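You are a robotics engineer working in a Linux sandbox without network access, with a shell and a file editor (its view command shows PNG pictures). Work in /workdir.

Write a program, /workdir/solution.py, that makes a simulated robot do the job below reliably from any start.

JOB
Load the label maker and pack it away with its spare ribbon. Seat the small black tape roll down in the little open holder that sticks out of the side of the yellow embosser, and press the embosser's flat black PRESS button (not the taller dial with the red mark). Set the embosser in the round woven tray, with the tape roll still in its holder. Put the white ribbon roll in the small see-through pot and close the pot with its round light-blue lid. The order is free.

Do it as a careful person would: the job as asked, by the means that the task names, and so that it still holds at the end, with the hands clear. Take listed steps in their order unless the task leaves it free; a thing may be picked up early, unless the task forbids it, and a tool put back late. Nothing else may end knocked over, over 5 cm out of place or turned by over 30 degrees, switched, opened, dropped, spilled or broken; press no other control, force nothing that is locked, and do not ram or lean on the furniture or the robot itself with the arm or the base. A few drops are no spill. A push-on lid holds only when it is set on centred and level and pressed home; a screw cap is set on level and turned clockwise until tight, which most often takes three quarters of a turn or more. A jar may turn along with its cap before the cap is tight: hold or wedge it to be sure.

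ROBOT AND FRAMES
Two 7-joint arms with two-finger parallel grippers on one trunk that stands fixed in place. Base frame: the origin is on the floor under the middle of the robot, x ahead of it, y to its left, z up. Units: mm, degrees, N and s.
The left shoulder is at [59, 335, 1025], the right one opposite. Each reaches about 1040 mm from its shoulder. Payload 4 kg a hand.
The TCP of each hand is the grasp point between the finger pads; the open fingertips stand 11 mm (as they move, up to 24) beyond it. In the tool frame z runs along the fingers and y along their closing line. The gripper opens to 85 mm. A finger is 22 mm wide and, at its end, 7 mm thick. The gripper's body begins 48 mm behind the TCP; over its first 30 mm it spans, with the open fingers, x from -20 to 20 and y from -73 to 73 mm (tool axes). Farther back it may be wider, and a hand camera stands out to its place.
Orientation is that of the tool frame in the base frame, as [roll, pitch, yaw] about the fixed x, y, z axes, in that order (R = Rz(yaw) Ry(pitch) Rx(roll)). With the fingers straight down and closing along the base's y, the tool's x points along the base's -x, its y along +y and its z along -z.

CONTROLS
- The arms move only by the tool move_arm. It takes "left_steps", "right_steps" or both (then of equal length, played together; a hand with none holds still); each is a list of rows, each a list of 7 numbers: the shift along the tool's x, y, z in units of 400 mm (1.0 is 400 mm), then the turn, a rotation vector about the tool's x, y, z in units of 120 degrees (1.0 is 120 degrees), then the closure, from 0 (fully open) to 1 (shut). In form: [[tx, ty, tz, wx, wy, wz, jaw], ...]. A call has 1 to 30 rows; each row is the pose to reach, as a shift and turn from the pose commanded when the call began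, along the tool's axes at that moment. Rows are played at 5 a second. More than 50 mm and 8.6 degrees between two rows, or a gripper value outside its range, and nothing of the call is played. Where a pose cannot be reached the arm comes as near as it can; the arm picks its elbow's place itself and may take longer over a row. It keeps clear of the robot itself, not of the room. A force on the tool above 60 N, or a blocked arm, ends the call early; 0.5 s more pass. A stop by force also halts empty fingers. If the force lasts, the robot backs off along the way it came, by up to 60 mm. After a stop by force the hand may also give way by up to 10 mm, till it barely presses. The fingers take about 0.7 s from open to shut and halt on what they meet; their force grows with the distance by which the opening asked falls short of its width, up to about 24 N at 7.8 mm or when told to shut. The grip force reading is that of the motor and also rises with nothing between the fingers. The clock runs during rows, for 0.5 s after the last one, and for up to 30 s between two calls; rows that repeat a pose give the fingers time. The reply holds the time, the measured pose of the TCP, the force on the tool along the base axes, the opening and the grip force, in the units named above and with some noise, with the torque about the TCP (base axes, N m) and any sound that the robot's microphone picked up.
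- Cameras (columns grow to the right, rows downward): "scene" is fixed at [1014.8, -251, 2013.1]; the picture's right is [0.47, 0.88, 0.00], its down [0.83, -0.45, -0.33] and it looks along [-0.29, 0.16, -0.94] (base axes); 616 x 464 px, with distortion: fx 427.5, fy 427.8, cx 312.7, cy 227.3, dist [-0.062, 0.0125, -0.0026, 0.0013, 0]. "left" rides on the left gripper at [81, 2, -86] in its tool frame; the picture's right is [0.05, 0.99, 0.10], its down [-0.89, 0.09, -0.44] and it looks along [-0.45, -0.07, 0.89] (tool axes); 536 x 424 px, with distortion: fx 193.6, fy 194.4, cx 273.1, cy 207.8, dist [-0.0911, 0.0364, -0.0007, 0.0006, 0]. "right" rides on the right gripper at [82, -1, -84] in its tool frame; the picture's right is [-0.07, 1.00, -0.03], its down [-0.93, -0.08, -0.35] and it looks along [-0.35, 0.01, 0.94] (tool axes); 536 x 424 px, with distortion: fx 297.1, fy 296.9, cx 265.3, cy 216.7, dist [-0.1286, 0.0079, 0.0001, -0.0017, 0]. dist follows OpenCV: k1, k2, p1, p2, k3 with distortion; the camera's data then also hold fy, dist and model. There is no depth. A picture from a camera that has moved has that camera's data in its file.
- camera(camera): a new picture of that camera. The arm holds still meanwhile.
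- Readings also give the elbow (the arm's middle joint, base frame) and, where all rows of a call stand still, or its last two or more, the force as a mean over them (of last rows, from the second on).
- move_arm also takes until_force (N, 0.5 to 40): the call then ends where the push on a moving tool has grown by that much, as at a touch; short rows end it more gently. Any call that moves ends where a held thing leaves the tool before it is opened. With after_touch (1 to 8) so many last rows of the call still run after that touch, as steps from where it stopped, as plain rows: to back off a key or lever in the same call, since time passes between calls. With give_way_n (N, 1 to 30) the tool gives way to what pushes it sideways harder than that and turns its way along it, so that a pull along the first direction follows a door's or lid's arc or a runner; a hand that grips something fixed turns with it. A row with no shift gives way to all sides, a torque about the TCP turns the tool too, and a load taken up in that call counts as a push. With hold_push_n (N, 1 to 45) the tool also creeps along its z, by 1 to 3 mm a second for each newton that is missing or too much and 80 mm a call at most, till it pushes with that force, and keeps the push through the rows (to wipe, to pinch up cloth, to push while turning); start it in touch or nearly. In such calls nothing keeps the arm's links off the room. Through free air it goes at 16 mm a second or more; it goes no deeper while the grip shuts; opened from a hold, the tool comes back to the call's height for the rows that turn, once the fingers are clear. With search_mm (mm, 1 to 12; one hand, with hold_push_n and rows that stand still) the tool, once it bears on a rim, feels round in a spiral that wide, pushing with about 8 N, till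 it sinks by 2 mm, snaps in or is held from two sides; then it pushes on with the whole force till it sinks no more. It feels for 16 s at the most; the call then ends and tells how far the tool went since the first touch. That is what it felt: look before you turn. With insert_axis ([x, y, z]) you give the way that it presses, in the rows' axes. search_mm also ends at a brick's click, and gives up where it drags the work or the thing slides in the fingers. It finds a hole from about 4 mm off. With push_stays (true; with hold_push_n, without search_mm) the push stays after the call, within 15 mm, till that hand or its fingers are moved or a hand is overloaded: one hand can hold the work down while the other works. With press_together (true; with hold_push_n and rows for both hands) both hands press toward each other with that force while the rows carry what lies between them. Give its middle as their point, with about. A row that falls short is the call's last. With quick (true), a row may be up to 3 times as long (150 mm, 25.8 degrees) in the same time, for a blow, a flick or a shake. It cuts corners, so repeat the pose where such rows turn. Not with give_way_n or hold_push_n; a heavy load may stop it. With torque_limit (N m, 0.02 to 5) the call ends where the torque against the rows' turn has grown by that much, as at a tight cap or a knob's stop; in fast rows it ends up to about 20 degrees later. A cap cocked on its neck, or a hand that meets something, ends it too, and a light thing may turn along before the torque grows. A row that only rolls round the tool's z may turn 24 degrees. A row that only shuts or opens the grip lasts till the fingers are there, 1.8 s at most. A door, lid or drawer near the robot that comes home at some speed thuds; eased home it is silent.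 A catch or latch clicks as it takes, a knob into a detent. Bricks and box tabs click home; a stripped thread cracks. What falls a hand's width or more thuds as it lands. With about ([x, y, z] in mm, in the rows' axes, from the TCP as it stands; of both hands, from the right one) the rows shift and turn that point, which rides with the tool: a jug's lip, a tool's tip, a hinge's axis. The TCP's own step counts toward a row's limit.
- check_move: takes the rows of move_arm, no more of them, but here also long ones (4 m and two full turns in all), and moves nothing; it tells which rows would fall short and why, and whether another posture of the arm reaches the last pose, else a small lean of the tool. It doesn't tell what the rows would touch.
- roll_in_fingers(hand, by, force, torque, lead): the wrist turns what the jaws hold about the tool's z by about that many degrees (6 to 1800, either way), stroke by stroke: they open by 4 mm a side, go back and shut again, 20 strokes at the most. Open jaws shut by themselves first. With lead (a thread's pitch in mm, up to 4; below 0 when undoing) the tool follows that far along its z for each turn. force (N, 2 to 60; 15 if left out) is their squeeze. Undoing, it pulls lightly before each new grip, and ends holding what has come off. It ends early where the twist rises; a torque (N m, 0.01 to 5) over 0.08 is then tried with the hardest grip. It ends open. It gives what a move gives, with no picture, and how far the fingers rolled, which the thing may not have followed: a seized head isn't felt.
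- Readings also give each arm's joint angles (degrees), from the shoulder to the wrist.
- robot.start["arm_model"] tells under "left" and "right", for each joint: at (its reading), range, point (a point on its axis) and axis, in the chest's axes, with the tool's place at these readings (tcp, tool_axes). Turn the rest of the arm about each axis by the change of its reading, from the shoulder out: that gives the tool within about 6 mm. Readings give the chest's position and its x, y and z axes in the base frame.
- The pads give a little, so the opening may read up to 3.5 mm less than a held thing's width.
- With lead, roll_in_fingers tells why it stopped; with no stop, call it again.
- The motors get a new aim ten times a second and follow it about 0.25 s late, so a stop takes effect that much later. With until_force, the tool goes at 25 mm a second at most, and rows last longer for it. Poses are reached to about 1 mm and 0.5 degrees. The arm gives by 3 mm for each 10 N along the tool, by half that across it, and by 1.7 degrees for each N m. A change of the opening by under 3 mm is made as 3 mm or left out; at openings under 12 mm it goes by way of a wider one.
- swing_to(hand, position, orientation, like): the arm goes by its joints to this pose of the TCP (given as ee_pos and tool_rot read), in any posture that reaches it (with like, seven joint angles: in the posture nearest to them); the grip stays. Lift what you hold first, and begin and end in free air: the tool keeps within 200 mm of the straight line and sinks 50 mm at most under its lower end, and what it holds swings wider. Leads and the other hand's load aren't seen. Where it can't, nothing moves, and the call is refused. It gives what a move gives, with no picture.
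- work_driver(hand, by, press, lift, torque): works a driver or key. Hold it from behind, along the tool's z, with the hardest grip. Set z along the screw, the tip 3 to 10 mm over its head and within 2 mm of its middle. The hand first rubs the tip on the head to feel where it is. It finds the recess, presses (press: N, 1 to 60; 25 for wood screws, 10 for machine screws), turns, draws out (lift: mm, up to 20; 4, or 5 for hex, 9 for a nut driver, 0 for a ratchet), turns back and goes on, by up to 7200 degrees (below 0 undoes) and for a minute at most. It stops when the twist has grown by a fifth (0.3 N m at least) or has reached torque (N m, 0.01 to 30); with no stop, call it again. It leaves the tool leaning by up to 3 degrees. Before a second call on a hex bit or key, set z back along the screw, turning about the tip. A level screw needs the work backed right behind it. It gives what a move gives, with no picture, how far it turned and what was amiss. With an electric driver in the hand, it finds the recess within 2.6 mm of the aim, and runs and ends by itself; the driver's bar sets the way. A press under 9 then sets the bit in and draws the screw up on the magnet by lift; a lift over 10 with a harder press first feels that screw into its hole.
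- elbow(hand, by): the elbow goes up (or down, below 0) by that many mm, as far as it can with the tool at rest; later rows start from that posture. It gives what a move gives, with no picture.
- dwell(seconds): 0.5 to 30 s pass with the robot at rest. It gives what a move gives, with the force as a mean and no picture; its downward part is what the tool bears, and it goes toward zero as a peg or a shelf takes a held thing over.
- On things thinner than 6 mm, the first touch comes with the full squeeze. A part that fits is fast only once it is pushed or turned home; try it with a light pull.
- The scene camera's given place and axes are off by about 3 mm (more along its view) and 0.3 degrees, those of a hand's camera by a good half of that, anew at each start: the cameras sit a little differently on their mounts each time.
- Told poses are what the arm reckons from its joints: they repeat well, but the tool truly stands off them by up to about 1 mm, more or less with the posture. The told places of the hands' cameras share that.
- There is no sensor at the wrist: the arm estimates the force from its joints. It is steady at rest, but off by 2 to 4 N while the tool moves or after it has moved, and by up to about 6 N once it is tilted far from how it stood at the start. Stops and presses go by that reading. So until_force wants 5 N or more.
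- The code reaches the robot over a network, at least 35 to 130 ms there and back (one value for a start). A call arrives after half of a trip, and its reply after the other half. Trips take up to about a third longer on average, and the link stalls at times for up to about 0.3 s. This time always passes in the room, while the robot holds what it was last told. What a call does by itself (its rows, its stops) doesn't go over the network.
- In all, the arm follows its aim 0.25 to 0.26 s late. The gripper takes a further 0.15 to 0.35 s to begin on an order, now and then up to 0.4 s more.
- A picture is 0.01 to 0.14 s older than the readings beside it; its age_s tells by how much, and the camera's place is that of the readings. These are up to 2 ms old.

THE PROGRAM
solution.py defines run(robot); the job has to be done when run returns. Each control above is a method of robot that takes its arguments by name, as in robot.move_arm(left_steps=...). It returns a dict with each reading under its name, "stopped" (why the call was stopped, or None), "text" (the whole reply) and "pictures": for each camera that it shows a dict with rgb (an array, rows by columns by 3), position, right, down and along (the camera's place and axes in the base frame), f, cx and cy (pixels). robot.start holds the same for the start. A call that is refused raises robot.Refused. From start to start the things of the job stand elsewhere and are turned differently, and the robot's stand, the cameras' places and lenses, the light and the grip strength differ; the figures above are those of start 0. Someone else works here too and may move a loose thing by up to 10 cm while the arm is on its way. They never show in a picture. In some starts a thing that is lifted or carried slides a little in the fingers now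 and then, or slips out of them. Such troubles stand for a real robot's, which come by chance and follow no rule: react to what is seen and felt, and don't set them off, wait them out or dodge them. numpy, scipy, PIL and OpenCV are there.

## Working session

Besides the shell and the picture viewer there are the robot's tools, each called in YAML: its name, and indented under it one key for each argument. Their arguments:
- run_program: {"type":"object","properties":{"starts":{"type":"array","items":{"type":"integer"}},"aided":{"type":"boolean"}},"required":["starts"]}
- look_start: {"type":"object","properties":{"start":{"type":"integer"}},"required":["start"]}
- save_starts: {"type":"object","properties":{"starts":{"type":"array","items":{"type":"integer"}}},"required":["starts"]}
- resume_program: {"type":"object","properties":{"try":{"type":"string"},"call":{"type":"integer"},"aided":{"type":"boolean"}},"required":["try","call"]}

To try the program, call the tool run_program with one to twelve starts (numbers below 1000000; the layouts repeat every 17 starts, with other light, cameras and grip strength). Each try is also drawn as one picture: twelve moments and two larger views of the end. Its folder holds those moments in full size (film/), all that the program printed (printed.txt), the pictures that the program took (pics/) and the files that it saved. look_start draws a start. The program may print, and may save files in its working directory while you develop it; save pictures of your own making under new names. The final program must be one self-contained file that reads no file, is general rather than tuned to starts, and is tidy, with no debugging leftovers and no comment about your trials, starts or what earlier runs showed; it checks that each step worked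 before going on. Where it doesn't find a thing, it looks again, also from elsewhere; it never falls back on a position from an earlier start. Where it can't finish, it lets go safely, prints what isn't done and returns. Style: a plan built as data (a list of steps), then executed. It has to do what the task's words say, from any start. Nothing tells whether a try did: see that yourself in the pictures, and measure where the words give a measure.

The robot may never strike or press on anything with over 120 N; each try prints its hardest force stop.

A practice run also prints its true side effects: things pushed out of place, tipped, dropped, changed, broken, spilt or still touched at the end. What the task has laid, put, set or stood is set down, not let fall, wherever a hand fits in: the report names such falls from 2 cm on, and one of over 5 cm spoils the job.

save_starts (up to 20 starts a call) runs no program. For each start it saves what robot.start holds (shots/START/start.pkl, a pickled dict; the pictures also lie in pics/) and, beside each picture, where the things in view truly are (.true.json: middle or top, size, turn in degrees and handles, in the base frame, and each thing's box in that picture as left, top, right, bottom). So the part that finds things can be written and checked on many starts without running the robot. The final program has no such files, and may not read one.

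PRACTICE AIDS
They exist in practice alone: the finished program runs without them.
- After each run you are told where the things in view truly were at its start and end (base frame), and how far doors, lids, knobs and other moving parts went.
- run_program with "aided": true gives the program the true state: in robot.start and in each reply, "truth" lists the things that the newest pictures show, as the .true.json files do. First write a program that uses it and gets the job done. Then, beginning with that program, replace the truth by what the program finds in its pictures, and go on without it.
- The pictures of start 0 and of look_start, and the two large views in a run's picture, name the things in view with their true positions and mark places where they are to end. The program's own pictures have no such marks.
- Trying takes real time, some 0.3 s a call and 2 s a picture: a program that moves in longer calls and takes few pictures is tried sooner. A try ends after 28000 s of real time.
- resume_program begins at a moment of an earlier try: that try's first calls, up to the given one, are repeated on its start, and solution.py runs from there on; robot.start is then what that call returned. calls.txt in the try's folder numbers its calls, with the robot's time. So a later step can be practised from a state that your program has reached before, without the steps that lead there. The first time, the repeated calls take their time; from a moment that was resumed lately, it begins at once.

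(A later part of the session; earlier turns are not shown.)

```bash
cd /workdir; wc -l src/*.py; cat src/a_head.py src/c_rig.py
```

```text
  181 src/a_head.py
  346 src/b_see.py
  126 src/c_rig.py
  214 src/d_plan.py
  495 src/e_job.py
   55 src/f_run.py
 1417 total
"""Load the label maker, set it in the tray, and shut the spare ribbon in its pot."""
import copy
from collections import namedtuple
from functools import partial

import cv2
import numpy as np
from scipy import ndimage
from scipy.spatial.transform import Rotation

HANDS = ("left", "right")
UP = np.array([0.0, 0.0, 1.0])

# Shapes of the things, in mm; heights count from the thing's foot.
RADIUS = {"tape": 16.0, "ribbon": 17.5, "lid": 35.0, "pot": 31.0, "tray": 153.0}
HEIGHT = {"tape": 12.0, "ribbon": 20.0, "lid": 9.6, "pot": 47.3, "tray": 48.0, "embosser": 45.0}
TRAY_FLOOR, TRAY_FLOOR_RADIUS = 5.3, 128.0
POT_FLOOR, LID_SEAT = 4.0, 43.0
# The embosser's own frame: origin under the body's middle, x to the holder, y to the button.
BODY_HALF, BODY_ROUNDING = np.array([45.0, 80.0]), 10.0
HOLDER_AT, HOLDER_HALF, HOLDER_FLOOR, HOLDER_RIM = np.array([66.0, 20.0]), 22.3, 9.7, 19.0
BUTTON_AT, BUTTON_RADIUS, BUTTON_TOP = np.array([0.0, 45.0]), 17.2, 52.0
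DIAL_AT, DIAL_RADIUS, DIAL_TOP = np.array([0.0, -35.0]), 19.0, 65.3


class Setback(Exception):
    """A step did not go as meant and has to be taken up again."""


# ---------------------------------------------------------------- geometry

def turn_z(degrees):
    return Rotation.from_euler("z", degrees, degrees=True).as_matrix()


def heading(degrees):
    return turn_z(degrees)[:, 0]


def bearing(vector):
    return np.degrees(np.arctan2(vector[1], vector[0]))


def wrap(degrees):
    return (degrees + 180.0) % 360.0 - 180.0


def norm(vectors):
    return np.linalg.norm(vectors, axis=-1)


def unit(vectors):
    return vectors / np.maximum(norm(vectors), 1e-9)[..., None]


def apart(a, b):
    """Distance between two places as seen from above."""
    return norm(a[..., :2] - b[..., :2])


def at_height(place, z):
    return np.array([place[0], place[1], z], float)


def circle(count):
    angles = np.arange(count) * 2 * np.pi / count
    return np.column_stack([np.cos(angles), np.sin(angles), np.zeros(count)])


def leaning(azimuth, lean):
    """Tool axes with a level closing line, the fingers and the camera toward the azimuth."""
    pitch = Rotation.from_euler("y", lean, degrees=True).as_matrix()
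    return turn_z(azimuth) @ np.diag([1.0, -1.0, -1.0]) @ pitch


class Place(namedtuple("Place", "foot yaw", defaults=(0.0,))):
    """Where a thing stands: the middle of its foot, and its turn in degrees."""

    def point(self, offset, height=0.0):
        return self.foot + turn_z(self.yaw) @ at_height(offset, height)

    def local(self, points):
        return (points - self.foot) @ turn_z(self.yaw)


def tip_length(gap):
    """How far the fingertips stand beyond the TCP: they swing on links as the jaws move."""
    return np.sqrt(57.15 ** 2 - (gap / 2 - 6.0) ** 2) - 32.8


def hand_points(gap):
    """Points on the skin of the gripper, its camera and the wrist, in tool axes."""
    tip, inner = tip_length(gap), gap / 2
    sections = [(tip, 11, inner, inner + 7.5), (tip - 14, 11, inner, inner + 8), (tip - 23, 12, inner, inner + 13),
                (tip - 30, 13, inner, inner + 18), (tip - 44, 19, inner + 6, inner + 21),
                (tip - 48, 13, inner + 20, inner + 38), (-48, 20, 0, 22 + 0.2 * gap),
                (-48, 12, 30, 53 + 0.27 * gap), (-66, 12, 30, 63 + 0.13 * gap)]
    points = [(x, side * y, z) for z, half, near, far in sections for x in (-half, 0, half)
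              for y in (near, (near + far) / 2, far) for side in (-1, 1)]
    points += [(x, y, z) for x, z in ((62, -88), (98, -72), (112, -100)) for y in (-24, 0, 24)]
    for z, radius in ((-80, 48), (-100, 54), (-125, 54), (-160, 50), (-220, 50), (-310, 58)):
        points += list(radius * circle(12) + z * UP)
    return np.unique(np.array(points, float), axis=0)


def outside(sideways, above):
    """Distance to an upright solid, from the distances beside it and above it."""
    beyond = np.hypot(np.maximum(sideways, 0), np.maximum(above, 0))
    return beyond + np.minimum(np.maximum(sideways, above), 0)


def distance_to(name, place, points):
    """Distance from each point to a thing; below zero inside it."""
    local = place.local(points)
    flat, z = local[..., :2], local[..., 2]
    if name == "embosser":
        holder = outside((np.abs(flat - HOLDER_AT) - HOLDER_HALF).max(-1), z - HOLDER_RIM)
        return np.minimum(holder, distance_to("body", place, points))
    if name == "body":
        return np.min([outside((np.abs(flat) - BODY_HALF).max(-1), z - HEIGHT["embosser"]),
                       outside(norm(flat - BUTTON_AT) - BUTTON_RADIUS, z - BUTTON_TOP) - 3,
                       outside(norm(flat - DIAL_AT) - DIAL_RADIUS, z - DIAL_TOP) - 5], axis=0)
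    if name == "tray":
        wall = np.interp(z, [0, HEIGHT[name]], [TRAY_FLOOR_RADIUS + 9, RADIUS[name] - 7])
        return outside(np.abs(norm(flat) - wall) - 8, z - HEIGHT[name])
    return outside(norm(flat) - RADIUS[name], z - HEIGHT[name])


def clearance(points, things):
    """Least distance from a set of points (last axis but one) to any of the things."""
    least = np.full(points.shape[:-2], 100.0)
    for name, place in things.items():
        least = np.minimum(least, distance_to(name, place, points).min(-1))
    return least


class Reach:
    """What one arm can reach with its elbow up."""

    def __init__(self, start, hand):
        model = start["arm_model"][hand]
        joints = np.array(model["point"], float)
        self.shoulder = start["chest position"] + at_height(joints[0], joints[1, 2]) @ start["chest axes"]
        self.upper = norm(joints[3] - joints[1])
        self.fore = norm(joints[5] - joints[3])
        self.tool = norm(np.array(model["tcp"]) - joints[5])
        self.longest = self.upper + self.fore - 8.0

    def margin(self, position, axes):
        """Room left to the arm's limits (mm or degrees); below zero the pose is out of reach."""
        finger = axes[..., :, 2]
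        wrist = position - self.tool * finger - self.shoulder
        span = norm(wrist)
        out = unit(wrist)
        lift = unit(UP - out * out[..., 2:])
        cosine = np.clip((self.fore ** 2 + span ** 2 - self.upper ** 2) / (2 * self.fore * span), -1, 1)
        cosine, sine = cosine[..., None], np.sqrt(1 - cosine ** 2)[..., None]
        forearm, under = cosine * out - sine * lift, -sine * out - cosine * lift
        along = (forearm * finger).sum(-1)[..., None]

        def angle(a, b):
            return np.degrees(np.arccos(np.clip((unit(a) * b).sum(-1), -1, 1)))

        bend = angle(forearm, finger)
        twist = angle(finger - along * forearm, under)
        roll = angle(forearm - along * finger, axes[..., :, 0])
        return np.min([self.longest - span, 2 * (113 - bend), 2 * (bend - 12), 140 - twist, 150 - roll], axis=0)

    def eased(self, position, axes, spare=4.0):
        """The tool axes, leant toward the shoulder just as far as the position needs."""
        home = self.shoulder - position
        distance, back = norm(home), -axes[:, 2]
        cosine = (distance ** 2 + self.tool ** 2 - (self.longest - spare) ** 2) / (2 * distance * self.tool)
        excess = np.arccos(np.clip(back @ unit(home), -1, 1)) - np.arccos(np.clip(cosine, -1, 1))
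        if excess <= 0:
            return axes
        return Rotation.from_rotvec(unit(np.cross(back, home)) * excess).as_matrix() @ axes

    def azimuth(self, position):
        return bearing(position - self.shoulder)


# ---------------------------------------------------------------- moving

NEUTRAL = leaning(0, 25)
PARK = {"left": np.array([420.0, 410.0, 1110.0]), "right": np.array([420.0, -410.0, 1110.0])}
PARK_POSTURE = [0, 0, 0, 95, 0, 60, 0]
ROWS_PER_CALL = 30


class Rig:
    """The two arms, moved in base coordinates."""

    def __init__(self, robot):
        self.robot = robot
        self.reply = robot.start
        self.reach = {hand: Reach(robot.start, hand) for hand in HANDS}
        self.aim = {hand: self.pose(hand) for hand in HANDS}
        self.jaws = {hand: min(85.0, self.gap(hand)) for hand in HANDS}
        self.mount = {hand: (robot.start["pictures"][hand]["position"] - position) @ axes
                      for hand, (position, axes) in self.aim.items()}
        self.camera_shift = dict.fromkeys(HANDS, 0.0)
        self.heard = ""

    def pose(self, hand):
        axes = Rotation.from_euler("xyz", self.reply[hand + "_tool_rot"], degrees=True).as_matrix()
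        return np.array(self.reply[hand + "_ee_pos"], float), axes

    def gap(self, hand):
        return float(self.reply[hand + "_finger_gap"])

    def give(self, hand):
        """How far a load has pushed the tool off its aim."""
        return self.pose(hand)[0] - self.aim[hand][0]

    def view(self, camera):
        """A new picture; that of a hand has the hand itself blanked out."""
        view = View(self.robot.camera(camera=camera)["pictures"][camera])
        if camera in HANDS:
            position, axes = self.pose(camera)
            view.position += self.camera_shift[camera] * view.axes[:, 2]
            gap = np.clip(self.gap(camera), 0, 85)
            skin, tip = hand_points(gap), tip_length(gap)
            for side in (-1, 1):
                for low, high in ((tip - 31, tip), (tip - 49, tip - 29), (-70, tip - 43)):
                    part = (side * skin[:, 1] >= 0) & (skin[:, 2] >= low) & (skin[:, 2] <= high)
                    view.hide(position + skin[part] @ axes.T)
        return view

    def is_wound_up(self, hand):
        """With the upper arm upright, two of its joints can creep against each other toward their ends."""
        angles = self.reply[hand + "_joint angles"]
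        return max(abs(angles[0]), abs(angles[2])) > 115

    def swing_home(self, hand):
        angles = Rotation.from_matrix(NEUTRAL).as_euler("xyz", degrees=True)
        self.reply = self.robot.swing_to(hand=hand, position=PARK[hand].tolist(),
                                         orientation=angles.tolist(), like=PARK_POSTURE)
        self.aim[hand] = self.pose(hand) if self.reply["stopped"] else (PARK[hand], NEUTRAL)

    def play(self, paths, **options):
        """Play a list of poses for each hand given; True if all were reached."""
        count = len(next(iter(paths.values())))
        for first in range(0, count, ROWS_PER_CALL):
            rows = {}
            for hand, path in paths.items():
                origin, frame = self.aim[hand]
                part = path[first:first + ROWS_PER_CALL]
                rows[hand + "_steps"] = [
                    np.r_[(position - origin) @ frame / 400,
                          Rotation.from_matrix(frame.T @ axes).as_rotvec(degrees=True) / 120,
                          np.clip(1 - self.jaws[hand] / 85, 0, 1)].tolist() for position, axes in part]
                self.aim[hand] = part[-1]
            self.reply = self.robot.move_arm(**rows, **options)
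            self.heard += "".join(line for line in self.reply["text"].splitlines() if line.startswith("heard"))
            if self.reply["stopped"] or "out of reach" in self.reply["text"]:
                for hand in paths:
                    position, axes = self.pose(hand)
                    asked = self.aim[hand][1]
                    kept = Rotation.from_matrix(axes.T @ asked).magnitude() < np.radians(1.5)
                    self.aim[hand] = position, asked if kept else axes
                return False
        return True

    def route(self, hand, position, axes, count):
        """A straight way there, with the camera never turning through the wrist's far side."""
        origin, frame = self.aim[hand]
        first, last = (Rotation.from_matrix(NEUTRAL.T @ r).as_rotvec() for r in (frame, axes))
        path = []
        for share in np.arange(1, count) / count:
            point = origin + share * (position - origin)
            turned = NEUTRAL @ Rotation.from_rotvec(first + share * (last - first)).as_matrix()
            path.append((point, self.reach[hand].eased(point, turned, spare=-2.0)))
        return path + [(position, axes)]

    def move_all(self, goals, step=35.0, hold=0, **options):
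        """Move hands together to (position, axes), by about `step` mm a row."""
        count = max(1, *(int(np.ceil(norm(goal[0] - self.aim[hand][0]) / step)) for hand, goal in goals.items()))
        while True:
            paths = {hand: self.route(hand, *goal, count) for hand, goal in goals.items()}
            turns = [Rotation.from_matrix([axes for _, axes in [self.aim[hand]] + path])
                     for hand, path in paths.items()]
            widest = np.degrees(max((r[:-1].inv() * r[1:]).magnitude().max() for r in turns))
            if widest <= 7.5:
                return self.play({hand: path + path[-1:] * hold for hand, path in paths.items()}, **options)
            if count > 400:
                raise Setback("a pose lies out of reach")
            count = int(np.ceil(count * widest / 7.0))

    def move(self, hand, position, axes=None, **options):
        return self.move_all({hand: (position, self.aim[hand][1] if axes is None else axes)}, **options)

    def shift(self, hand, by, **options):
        return self.move(hand, self.aim[hand][0] + by, **options)

    def set_jaws(self, hand, gap):
        self.jaws[hand] = gap
        self.play({hand: [self.aim[hand]] * 3})

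    def lower(self, hand, position, axes=None, step=4.0, force=6.0):
        """Feel the way down to a position; gives how far above it a touch, felt twice, ended that."""
        short = np.inf
        while not self.move(hand, position, axes, step=step, hold=2, until_force=force):
            before, short = short, self.aim[hand][0][2] - position[2]
            if before - short < 1.5:
                return short
        return 0.0
```

```bash
cd /workdir; cat src/e_job.py src/f_run.py
```

```text
# ---------------------------------------------------------------- the job

USUAL_COUNTER_HEIGHT = 900.0  # only where the search by touch begins
TRAVEL_HEIGHT = 125.0
SQUEEZE = 12.0
THINGS = ("tray", "embosser", "lid", "pot", "tape", "ribbon")
LOOKOUTS = [("left", (620, 330)), ("left", (760, 300)), ("left", (760, 100)), ("left", (600, 100)),
            ("right", (600, -100)), ("right", (760, -100)), ("right", (780, -330)), ("right", (640, -330))]

# The lid's way onto the pot: how far ahead of it, how deep its low edge is under the rim, and its tilt.
HOOKING = [(0, -6, 0), (-7, -4, 9), (-7, 2.9, 9), (4, 2.9, 9), (9, 3.3, 0)]

Hold = namedtuple("Hold", "hand name grasp position foot view")


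class Job:
    """What is known of the things, and the actions that change it."""

    def __init__(self, robot):
        self.rig = Rig(robot)
        self.floor, self.floor_felt = USUAL_COUNTER_HEIGHT, False
        self.things = {}
        self.scene_places = {}
        self.scene_error = np.zeros(3)
        self.trued = set()
        self.mirages = []
        self.bare = None
        self.held = None
        self.clicked = self.hooked = self.snapped = False

    # Getting about

    def rise(self):
        """Lift every hand that is among the things straight up."""
        goals = {}
        for hand, (position, axes) in self.rig.aim.items():
            top = at_height(position, self.floor + TRAVEL_HEIGHT)
            if position[2] < top[2] - 15:
                goals[hand] = top, self.rig.reach[hand].eased(top, axes)
        if goals:
            self.rig.move_all(goals, step=18)

    def park(self, hands=HANDS):
        self.rise()
        goals = {hand: (PARK[hand], NEUTRAL) for hand in hands if norm(self.rig.aim[hand][0] - PARK[hand]) > 20}
        reached = not goals or self.rig.move_all(goals)
        for hand in hands:
            if not reached or self.rig.is_wound_up(hand):
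                self.rig.swing_home(hand)

    def make_way_for(self, hand):
        self.park([other for other in HANDS if other != hand or self.rig.is_wound_up(hand)])

    def get_ready(self):
        for hand in HANDS:
            self.rig.swing_home(hand)

    def is_ready(self):
        return all(norm(self.rig.pose(hand)[0] - PARK[hand]) < 20 for hand in HANDS)

    def go(self, hand, position, axes, **options):
        if not self.rig.move(hand, position, self.rig.reach[hand].eased(position, axes), **options):
            raise Setback(f"the {hand} arm fell short of a pose")

    def look_at(self, hand, point, axes, slant=6.0, height=TRAVEL_HEIGHT):
        """A picture that has the point in front of the fingers, `slant` degrees off the tool's own direction."""
        self.make_way_for(hand)
        position, leant = point, axes
        for _ in range(3):
            sight = leant @ [-np.sin(np.radians(slant)), 0.0, np.cos(np.radians(slant))]
            position = point - leant @ self.rig.mount[hand]
            position = position + sight * (self.floor + height - position[2]) / sight[2]
            leant = self.rig.reach[hand].eased(position, leant)
        self.go(hand, position, leant)
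        return self.rig.view(hand)

    # Finding things

    def support(self, name, point):
        """The height of what a thing would rest on at a point."""
        tray, embosser, pot = (self.things.get(other) for other in ("tray", "embosser", "pot"))
        heights = [self.floor + (LID_SEAT if name == "lid" and self.hooked else 0.0)]
        if tray and name != "tray" and apart(point, tray.foot) < TRAY_FLOOR_RADIUS + 8:
            heights.append(self.floor + TRAY_FLOOR)
        if embosser and name in GOES_TO:
            local = embosser.local(point)[:2]
            if np.all(np.abs(local) < BODY_HALF):
                heights.append(embosser.foot[2] + HEIGHT["embosser"])
            elif np.all(np.abs(local - HOLDER_AT) < HOLDER_HALF):
                heights.append(embosser.foot[2] + (HOLDER_FLOOR if norm(local - HOLDER_AT) < 5 else HOLDER_RIM - 3))
        if pot and name in GOES_TO and apart(point, pot.foot) < RADIUS["pot"] - 3:
            heights.append(pot.foot[2] + (LID_SEAT if name == "lid" else POT_FLOOR))
        return max(heights)

    def recognise(self, view, name, area, level, expected=None):
        """The likeliest place of a thing in a view, set down on what lies under it; None if it isn't seen."""
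        best, highest = None, 0.0
        for place, likeness in sightings(view, name, area, level, expected):
            top = place.foot + HEIGHT[name] * UP
            if name in SCORES and "embosser" in self.things:
                knobs = [self.things["embosser"].point(*knob) for knob in ((BUTTON_AT, BUTTON_TOP), (DIAL_AT, DIAL_TOP))]
                if any(apart(view.at_level(knob, top[2]), top) < 26 for knob in knobs):
                    continue
            if expected:
                likeness /= 1 + apart(place.foot, expected.foot) / 100
            likeness /= 3 ** sum(other == name and apart(spot_, top) < 25 for other, spot_ in self.mirages)
            if likeness > highest:
                z = self.support(name, top)
                best, highest = Place(at_height(view.at_level(top, z + HEIGHT[name]), z), place.yaw), likeness
        pot = self.things.get("pot")
        if best is None and name == "ribbon" and pot and pot_is_filled(view, pot):
            return Place(pot.foot + POT_FLOOR * UP)
        return best

    def note(self, name, place):
        """Remember a thing's place; what has been put into it goes along."""
        riders = [small for small, target in GOES_TO.items() if target == name and self.is_placed(small)]
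        self.things[name] = place
        for small in riders:
            self.things[small] = Place(destination(small, self.things))

    def survey(self):
        """With the arms drawn back, bring all places up to date from the scene camera."""
        self.park()
        view = self.rig.view("scene")
        view.position += self.scene_error
        for name in THINGS:
            known = self.things.get(name)
            if self.is_held(name) or self.is_placed(name) or (name == "pot" and self.hooked):
                continue
            if known and self.recognise(view, name, around(known.foot, 20), known.foot[2]):
                continue
            place = self.recognise(view, name, WORK_AREA, self.floor)
            if place:
                self.note(name, place)
                self.scene_places[name] = place
        self.bare = BareCounter(view, self.floor, self.things)

    def where(self, name):
        """A thing's place; one that isn't known is sought with the scene camera, then with the hands' cameras."""
        if name not in self.things:
            self.survey()
        over_pot = [("left", self.things["pot"].foot)] if "pot" in self.things else []
        for hand, point in over_pot + LOOKOUTS:
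            if name in self.things:
                break
            point = at_height(point, self.floor)
            view = self.look_at(hand, point, leaning(self.rig.reach[hand].azimuth(point), 20), slant=15, height=200)
            place = self.recognise(view, name, around(point, 190), self.floor)
            if place:
                self.things[name] = place
        if name not in self.things:
            raise Setback(f"the {name} is nowhere to be seen")
        return self.things[name]

    def update(self, view, name):
        """Take a thing's place from a hand's picture; gives how far off the former one was."""
        former = self.things[name]
        place = self.recognise(view, name, around(former.foot, 110), former.foot[2], former)
        if place is None:
            self.mirages.append((name, self.things.pop(name).foot))
            raise Setback(f"the {name} is not where it was")
        self.note(name, place)
        return apart(place.foot, former.foot) + abs(wrap(place.yaw - former.yaw))

    def inspect(self, name, height=TRAVEL_HEIGHT):
        """Look at a thing from above with the nearer hand."""
        for _ in range(3):
            point = self.where(name).foot
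            hand = min(HANDS, key=lambda hand: apart(self.rig.reach[hand].shoulder, point))
            self.rig.jaws[hand] = 85.0
            axes = leaning(self.rig.reach[hand].azimuth(point), 15)
            if self.update(self.look_at(hand, point, axes, 15, height), name) < 35:
                return
        raise Setback(f"the {name} doesn't stay put")

    def free_spot(self, reach, near):
        """A bare piece of the counter within easy reach."""
        points = at_height(np.zeros(2), self.floor) + self.bare.points * [1, 1, 0]
        room = np.minimum(self.bare.room, clearance(points[:, :, None], self.things) - 5)
        if "tray" in self.things:
            room = np.minimum(room, apart(points, self.things["tray"].foot) - RADIUS["tray"] - 5)
        merit = (np.minimum(room, 45) - 0.02 * apart(points, near)
                 - 0.15 * np.maximum(apart(points, reach.shoulder) - 720, 0))
        return points[np.unravel_index(merit.argmax(), merit.shape)]

    def feel_counter(self):
        hand = "left"
        reach = self.rig.reach[hand]
        point = self.free_spot(reach, reach.shoulder)
        axes = plan_press({hand: reach}, point, self.things).axes
        touching = point + axes @ PRESS_OFFSET
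        self.rig.jaws[hand] = 0.0
        self.go(hand, touching + 90 * UP, axes)
        early = self.rig.lower(hand, touching + 20 * UP, axes, step=8)
        short = self.rig.lower(hand, touching - 30 * UP, step=3) if not early else 0
        if not 8 < short < 50:
            raise Setback("the counter was not felt")
        self.floor += self.rig.pose(hand)[0][2] - touching[2] - 0.5
        self.floor_felt = True
        self.things = {}

    def true_up_camera(self, hand):
        """A hand's camera sits off mostly along its view; two looks at a roll from different sides tell how far."""
        reach = self.rig.reach[hand]
        rolls = [name for name in ("ribbon", "tape") if name in self.things] or ["ribbon"]
        name = min(rolls, key=lambda roll: apart(self.where(roll).foot, reach.shoulder))
        axes = leaning(reach.azimuth(self.things[name].foot), 22)
        self.rig.jaws[hand] = 85.0
        tops, drifts = [], []
        for slant in (2, 36):
            view = self.look_at(hand, self.things[name].foot, axes, slant)
            self.update(view, name)
            tops.append(self.things[name].foot + HEIGHT[name] * UP)
            along, ray = view.axes[:, 2], tops[-1] - view.position
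            drifts.append(along - ray * along[2] / ray[2])
        mismatch, slope = tops[0] - tops[1], drifts[1] - drifts[0]
        shift = mismatch @ slope / (slope @ slope)
        if abs(shift) > 18 or norm(mismatch - shift * slope) > 2:
            raise Setback(f"two looks at the {name} disagree")
        self.rig.camera_shift[hand] += shift
        self.trued.add(hand)

    # The embosser

    def carry_embosser(self):
        """It is wider than the jaws open, so both hands press it between their shut fingers."""
        self.inspect("tray", height=190)
        self.inspect("embosser")
        self.correct_scene("embosser")
        for _ in range(4):
            if in_tray(self.things):
                return
            carry = plan_carry(self.rig.reach, self.things, self.bare)
            if carry.goal is None:
                raise Setback("there is no way to hold the embosser")
            if self.stand_over_embosser(carry):
                self.move_embosser(carry)
                self.inspect("embosser")

    def correct_scene(self, name):
        """A thing seen from close by tells the scene camera's offset, which all its other places share."""
        error = (self.things[name].foot - self.scene_places.get(name, self.things[name]).foot) * [1, 1, 0]
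        if norm(error) < 20:
            self.scene_error += error
            for other, place in self.scene_places.items():
                if self.things.get(other) is place:
                    self.things[other] = Place(place.foot + error, place.yaw)
        self.scene_places = {}

    @staticmethod
    def hold_poses(carry, place, off, up=0.0):
        turn = turn_z(place.yaw)
        return {hand: (place.foot + turn @ (position + off * normal) + up * UP, turn @ axes)
                for hand, (position, axes, normal) in carry.holds.items()}

    def stand_over_embosser(self, carry):
        """Bring both hands above their holds; False if the embosser is no longer under them."""
        rig = self.rig
        self.rise()
        rig.jaws = dict.fromkeys(HANDS, 0.0)
        for off, up in ((60, 95), (STAND_OFF, CARRY_LIFT)):
            poses = self.hold_poses(carry, self.things["embosser"], off, up)
            if not rig.move_all({hand: (at, rig.reach[hand].eased(at, axes)) for hand, (at, axes) in poses.items()}):
                raise Setback("the arms fell short of the embosser")
        planned = self.things["embosser"]
        if self.update(rig.view("right"), "embosser") > 8:
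            return False
        self.things["embosser"] = planned
        return True

    def check_squeeze(self, carry, place):
        turn = turn_z(place.yaw)
        given = np.mean([self.rig.give(hand) @ turn @ hold[2] for hand, hold in carry.holds.items()])
        if abs(given - SQUEEZE) > SQUEEZE / 2:
            self.rig.move_all({hand: (position + (given + STAND_OFF) * turn @ carry.holds[hand][2], axes)
                               for hand, (position, axes) in self.rig.aim.items()}, step=5)
            raise Setback("the embosser is not between the hands")

    def glide(self, carry, start, end):
        """Move the raised embosser level from over one place to over another."""
        turn = wrap(end.yaw - start.yaw)
        count = int(max(apart(start.foot, end.foot) / 14, abs(turn) / 2.5)) + 1
        way = [self.hold_poses(carry, Place(start.foot + share * (end.foot - start.foot), start.yaw + share * turn),
                               -SQUEEZE, carry.lift) for share in np.linspace(0, 1, count + 1)[1:]]
        if not self.rig.play({hand: [poses[hand] for poses in way] for hand in HANDS}):
            return False
        self.check_squeeze(carry, end)
        return True

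    def move_embosser(self, carry):
        rig, source, goal = self.rig, self.things["embosser"], carry.goal
        if not rig.move_all(self.hold_poses(carry, source, STAND_OFF), step=6, until_force=8):
            if not rig.move_all(self.hold_poses(carry, source, STAND_OFF), step=3, until_force=8):
                raise Setback("something is in the way beside the embosser")
        rig.move_all(self.hold_poses(carry, source, -SQUEEZE), step=2.5, hold=1)
        self.check_squeeze(carry, source)
        rig.move_all(self.hold_poses(carry, source, -SQUEEZE, carry.lift), step=8)
        self.check_squeeze(carry, source)
        above = Place(at_height(goal.foot, source.foot[2]), goal.yaw)
        if not self.glide(carry, source, above):
            goal = source
        elif goal.foot[2] > source.foot[2] and not self.tray_is_under(Place(above.foot + carry.lift * UP, goal.yaw)):
            self.glide(carry, above, source)
            goal = source
        rig.move_all(self.hold_poses(carry, Place(at_height(goal.foot, source.foot[2]), goal.yaw), -SQUEEZE, carry.lift),
                     step=12)
        rig.move_all(self.hold_poses(carry, goal, -SQUEEZE, 12), step=8)
        rig.move_all(self.hold_poses(carry, goal, -SQUEEZE, -1), step=3, hold=1)
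        rig.move_all(self.hold_poses(carry, goal, STAND_OFF - 2, 1), step=3)
        rig.move_all(self.hold_poses(carry, goal, STAND_OFF, 50), step=12)
        self.things["embosser"] = goal

    def tray_is_under(self, embosser):
        view = self.rig.view("right")
        view.hide(np.vstack([footprint(embosser), footprint(embosser, HEIGHT["embosser"])]))
        seen, share = fit_at_height(view, "tray", self.things["tray"], showing=0.35)
        return share > 0.62 and apart(seen.foot, self.things["tray"].foot) < 9

    def embosser_in_tray(self):
        return {"tray", "embosser"} <= set(self.things) and in_tray(self.things)

    # The small things

    def is_held(self, name):
        return self.held is not None and self.held.name == name

    def is_placed(self, name):
        if name == "lid":
            return self.hooked
        if name not in GOES_TO or self.is_held(name) or not {name, GOES_TO[name]} <= set(self.things):
            return False
        return apart(self.things[name].foot, destination(name, self.things)) < (5.0 if name == "tape" else 18.0)

    def pick_up(self, name):
        if self.held or self.is_placed(name):
            return
        rig = self.rig
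        for _ in range(3):
            self.where(GOES_TO[name])
            point = self.where(name).foot + HEIGHT[name] * UP
            _, hand, lean, axes = grasp = plan_grasp(rig.reach, name, self.things, self.bare)
            rig.jaws[hand] = OPENING[name]
            if self.update(self.look_at(hand, point, axes), name) < 15:
                break
        if self.is_placed(name):
            return
        place = self.things[name]
        position = place.foot + axes @ grip_offset(name, lean)
        self.go(hand, position + max(self.floor + HOVER - place.foot[2], 25) * UP, axes)
        if rig.lower(hand, position, axes, step=6, force=7) > 3:
            raise Setback(f"something is in the way at the {name}")
        view = rig.view(hand)
        if not stands_at(view, name, place):
            raise Setback(f"the {name} is not between the fingers")
        self.held = Hold(hand, name, grasp, rig.pose(hand)[0], place.foot, view)
        rig.set_jaws(hand, 0.0)
        self.check_grip()

    def check_grip(self):
        hold = self.held
        if abs(self.rig.gap(hold.hand) - 2 * RADIUS[hold.name]) > 5:
            self.held = None
            self.rig.set_jaws(hold.hand, OPENING[hold.name])
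            del self.things[hold.name]
            raise Setback(f"the {hold.name} is not in the fingers")

    def held_offset(self, view):
        """From the held thing's foot to the TCP, in tool axes, as a view shows it; it is blanked out there."""
        hold = self.held
        self.check_grip()
        moved = drift(hold.view, view.placed_like(hold.view), hold.name, hold.foot)
        if abs(moved @ heading(bearing(hold.grasp.axes[:, 0]))) > 3 or norm(moved) > 9:
            self.set_aside()
            raise Setback(f"the {hold.name} has shifted in the fingers")
        offset = (hold.position - hold.foot - moved) @ hold.grasp.axes
        position, axes = self.rig.pose(hold.hand)
        rim = RADIUS[hold.name] * circle(16)
        view.hide(position + (np.vstack([rim, rim + HEIGHT[hold.name] * UP]) @ hold.grasp.axes - offset) @ axes.T)
        return offset

    def put_in_place(self, name):
        if not self.held:
            return
        rig, hand, grasp, target = self.rig, self.held.hand, self.held.grasp, GOES_TO[name]
        for _ in range(3):
            self.where(target)
            cost, axes = (part[LEANS == grasp.lean][0] for part in put_options(rig.reach[hand], name, self.things))
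            if cost > grasp.cost + 40:
                self.set_aside()
                raise Setback(f"the {target} calls for another grasp")
            view = self.look_at(hand, entrance(name, self.things), axes)
            offset = self.held_offset(view)
            if self.update(view, target) < 15:
                break
        rim, goal = entrance(name, self.things), destination(name, self.things)
        aside = -35 * heading(bearing(axes[:, 0])) * (name == "lid")  # the lid would hide the pot
        self.go(hand, at_height(rim, self.floor + HOVER) + aside + axes @ offset, axes, step=20)
        if rig.lower(hand, rim + 12 * UP + aside + axes @ offset, axes, step=6):
            raise Setback(f"the {name} met something on its way down")
        view = rig.view(hand)
        lead = axes @ self.held_offset(view) - rig.give(hand) * [1, 1, 0]
        if not stands_at(view, target, self.things[target]):
            raise Setback(f"the {target} is no longer under the {name}")
        rig.move(hand, rim + 10 * UP + lead, step=10)
        if name == "lid":
            self.hook_lid(hand, rim, lead)
        elif rig.lower(hand, rim + (1 - GRIP_HEIGHT[name]) * UP + lead, step=2.5) > 2.5:
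            raise Setback(f"the {name} met the rim")
        self.held = None
        self.things[name] = Place(goal)
        rig.set_jaws(hand, RELEASE[name])
        self.rise()
        rig.jaws[hand] = 85.0
        view = self.look_at(hand, rim, axes, slant=min(grasp.lean, 25))
        if name != "lid":
            self.update(view, target)
        self.update(view, name)

    def hook_lid(self, hand, rim, lead):
        """The lid fits too closely to go on straight: tilted, its low edge draws the light pot into line."""
        rig, axes = self.rig, self.rig.aim[hand][1]
        forward, side = heading(bearing(axes[:, 0])), axes[:, 1]
        if not 5 < rig.lower(hand, rim + 8 * side - 12 * UP + lead, step=2, force=5) < 19:
            raise Setback("the pot's rim was not felt under the lid")
        rim = at_height(rim, rig.pose(hand)[0][2] - lead[2])

        def pose(ahead, depth, tilt):
            turn = Rotation.from_rotvec(tilt * side, degrees=True).as_matrix()
            middle = rim + ahead * forward + (RADIUS["pot"] * np.sin(np.radians(tilt)) - depth) * UP
            return middle + turn @ lead, turn @ axes

        rig.heard = ""
        rig.shift(hand, 6 * UP)
        rig.play({hand: [pose(*stage) for first, last in zip(HOOKING, HOOKING[1:])
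                         for stage in np.linspace(first, last, 7)]})
        rig.lower(hand, rig.aim[hand][0] - 11 * UP, step=2, force=5)
        self.snapped = "snap" in rig.heard
        if not self.snapped and rig.pose(hand)[0][2] > rim[2] + lead[2] - 3.2:
            raise Setback("the lid didn't go over the pot's rim")
        rig.move(hand, *pose(0, 3.3, 0), step=2)
        self.hooked = True

    def set_aside(self):
        """Set the held thing down on a bare piece of the counter."""
        rig, hold = self.rig, self.held
        reach = rig.reach[hold.hand]
        self.things.pop(hold.name, None)
        self.things[hold.name] = place = Place(self.free_spot(reach, hold.foot))
        axes = pick_options(reach, hold.name, self.things, self.bare)[1][LEANS == hold.grasp.lean][0]
        position = place.foot + axes @ grip_offset(hold.name, hold.grasp.lean)
        self.make_way_for(hold.hand)
        self.go(hold.hand, at_height(position, self.floor + TRAVEL_HEIGHT), axes)
        rig.lower(hold.hand, position, axes, step=5)
        self.held = None
        rig.set_jaws(hold.hand, OPENING[hold.name])

    # Pressing

    def press(self, name, locate, sound):
        """Push straight down on a point of a thing, harder and harder; True once the sound is heard."""
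        rig = self.rig
        others = without(self.things, "embosser", "tape") if name == "embosser" else without(self.things, "lid", "pot")
        for _ in range(3):
            point = locate(self.where(name))
            _, hand, _, axes = plan_press(rig.reach, point, others)
            rig.jaws[hand] = 85.0
            if self.update(self.look_at(hand, point, axes), name) < 15:
                break
        touching = locate(self.things[name]) + axes @ PRESS_OFFSET
        rig.jaws[hand] = 0.0
        self.go(hand, touching + 30 * UP, axes, step=15)
        if rig.lower(hand, touching + 4 * UP, axes, step=6):
            raise Setback(f"something stands above the {name}")
        rig.heard = ""
        for depth in range(5, 43, 4):
            pressed = rig.move(hand, touching - depth * UP, step=3)
            if sound in rig.heard or not pressed or rig.pose(hand)[0][2] < touching[2] - 8:
                break
        rig.move(hand, touching + 20 * UP, step=8)
        return sound in rig.heard

    def press_button(self):
        self.clicked = self.press("embosser", lambda place: place.point(BUTTON_AT, BUTTON_TOP), "click")

    def press_lid(self):
        if not self.snapped:
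            self.snapped = self.press("lid", lambda place: place.foot + HEIGHT["lid"] * UP, "snap")

    def let_go(self):
        if self.held:
            self.set_aside()
        self.park()


# ---------------------------------------------------------------- the plan

Step = namedtuple("Step", "outcome actions check needs")
ATTEMPTS = 6


def build_plan(job):
    """The steps: what each brings about, its actions, the check that it did, and the step that it builds on."""
    ready = Step("the arms are ready", [job.get_ready], job.is_ready, None)
    counter = Step("the counter's height is known", [job.survey, job.feel_counter, job.survey],
                   lambda: job.floor_felt, ready)
    cameras = [Step(f"the {hand} camera is trued up", [partial(job.true_up_camera, hand)],
                    partial(job.trued.issuperset, [hand]), counter) for hand in HANDS]
    tray = Step("the embosser stands in the tray", [job.carry_embosser], job.embosser_in_tray, counter)
    tape = Step("the tape roll sits in its holder", [partial(job.pick_up, "tape"), partial(job.put_in_place, "tape")],
                partial(job.is_placed, "tape"), counter)
    button = Step("the PRESS button has been pressed", [job.press_button], lambda: job.clicked, tape)
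    ribbon = Step("the ribbon roll lies in the pot",
                  [partial(job.pick_up, "ribbon"), partial(job.put_in_place, "ribbon")],
                  partial(job.is_placed, "ribbon"), counter)
    lid = Step("the pot is closed with its lid",
               [partial(job.pick_up, "lid"), partial(job.put_in_place, "lid"), job.press_lid],
               lambda: job.snapped, ribbon)
    return [ready, counter, *cameras, tray, tape, button, ribbon, lid]


def attempt(actions, troubles):
    try:
        for action in actions:
            action()
    except troubles as trouble:
        print(f"Setback: {trouble}")
        return False
    return True


def run(robot):
    job = Job(robot)
    troubles = (Setback, robot.Refused)
    plan = build_plan(job)
    done = []
    for step in plan:
        if step.needs is None or step.needs in done:
            for count in range(ATTEMPTS):
                fresh_look = [job.survey] if count and job.floor_felt else []
                if attempt(fresh_look + step.actions, troubles) and step.check():
                    done.append(step)
                    break
            else:
                attempt([job.let_go], troubles)
    attempt([job.let_go, job.survey], troubles)
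    for step in plan:
        print(f"{'Done' if step in done and step.check() else 'Not done'}: {step.outcome}")
```

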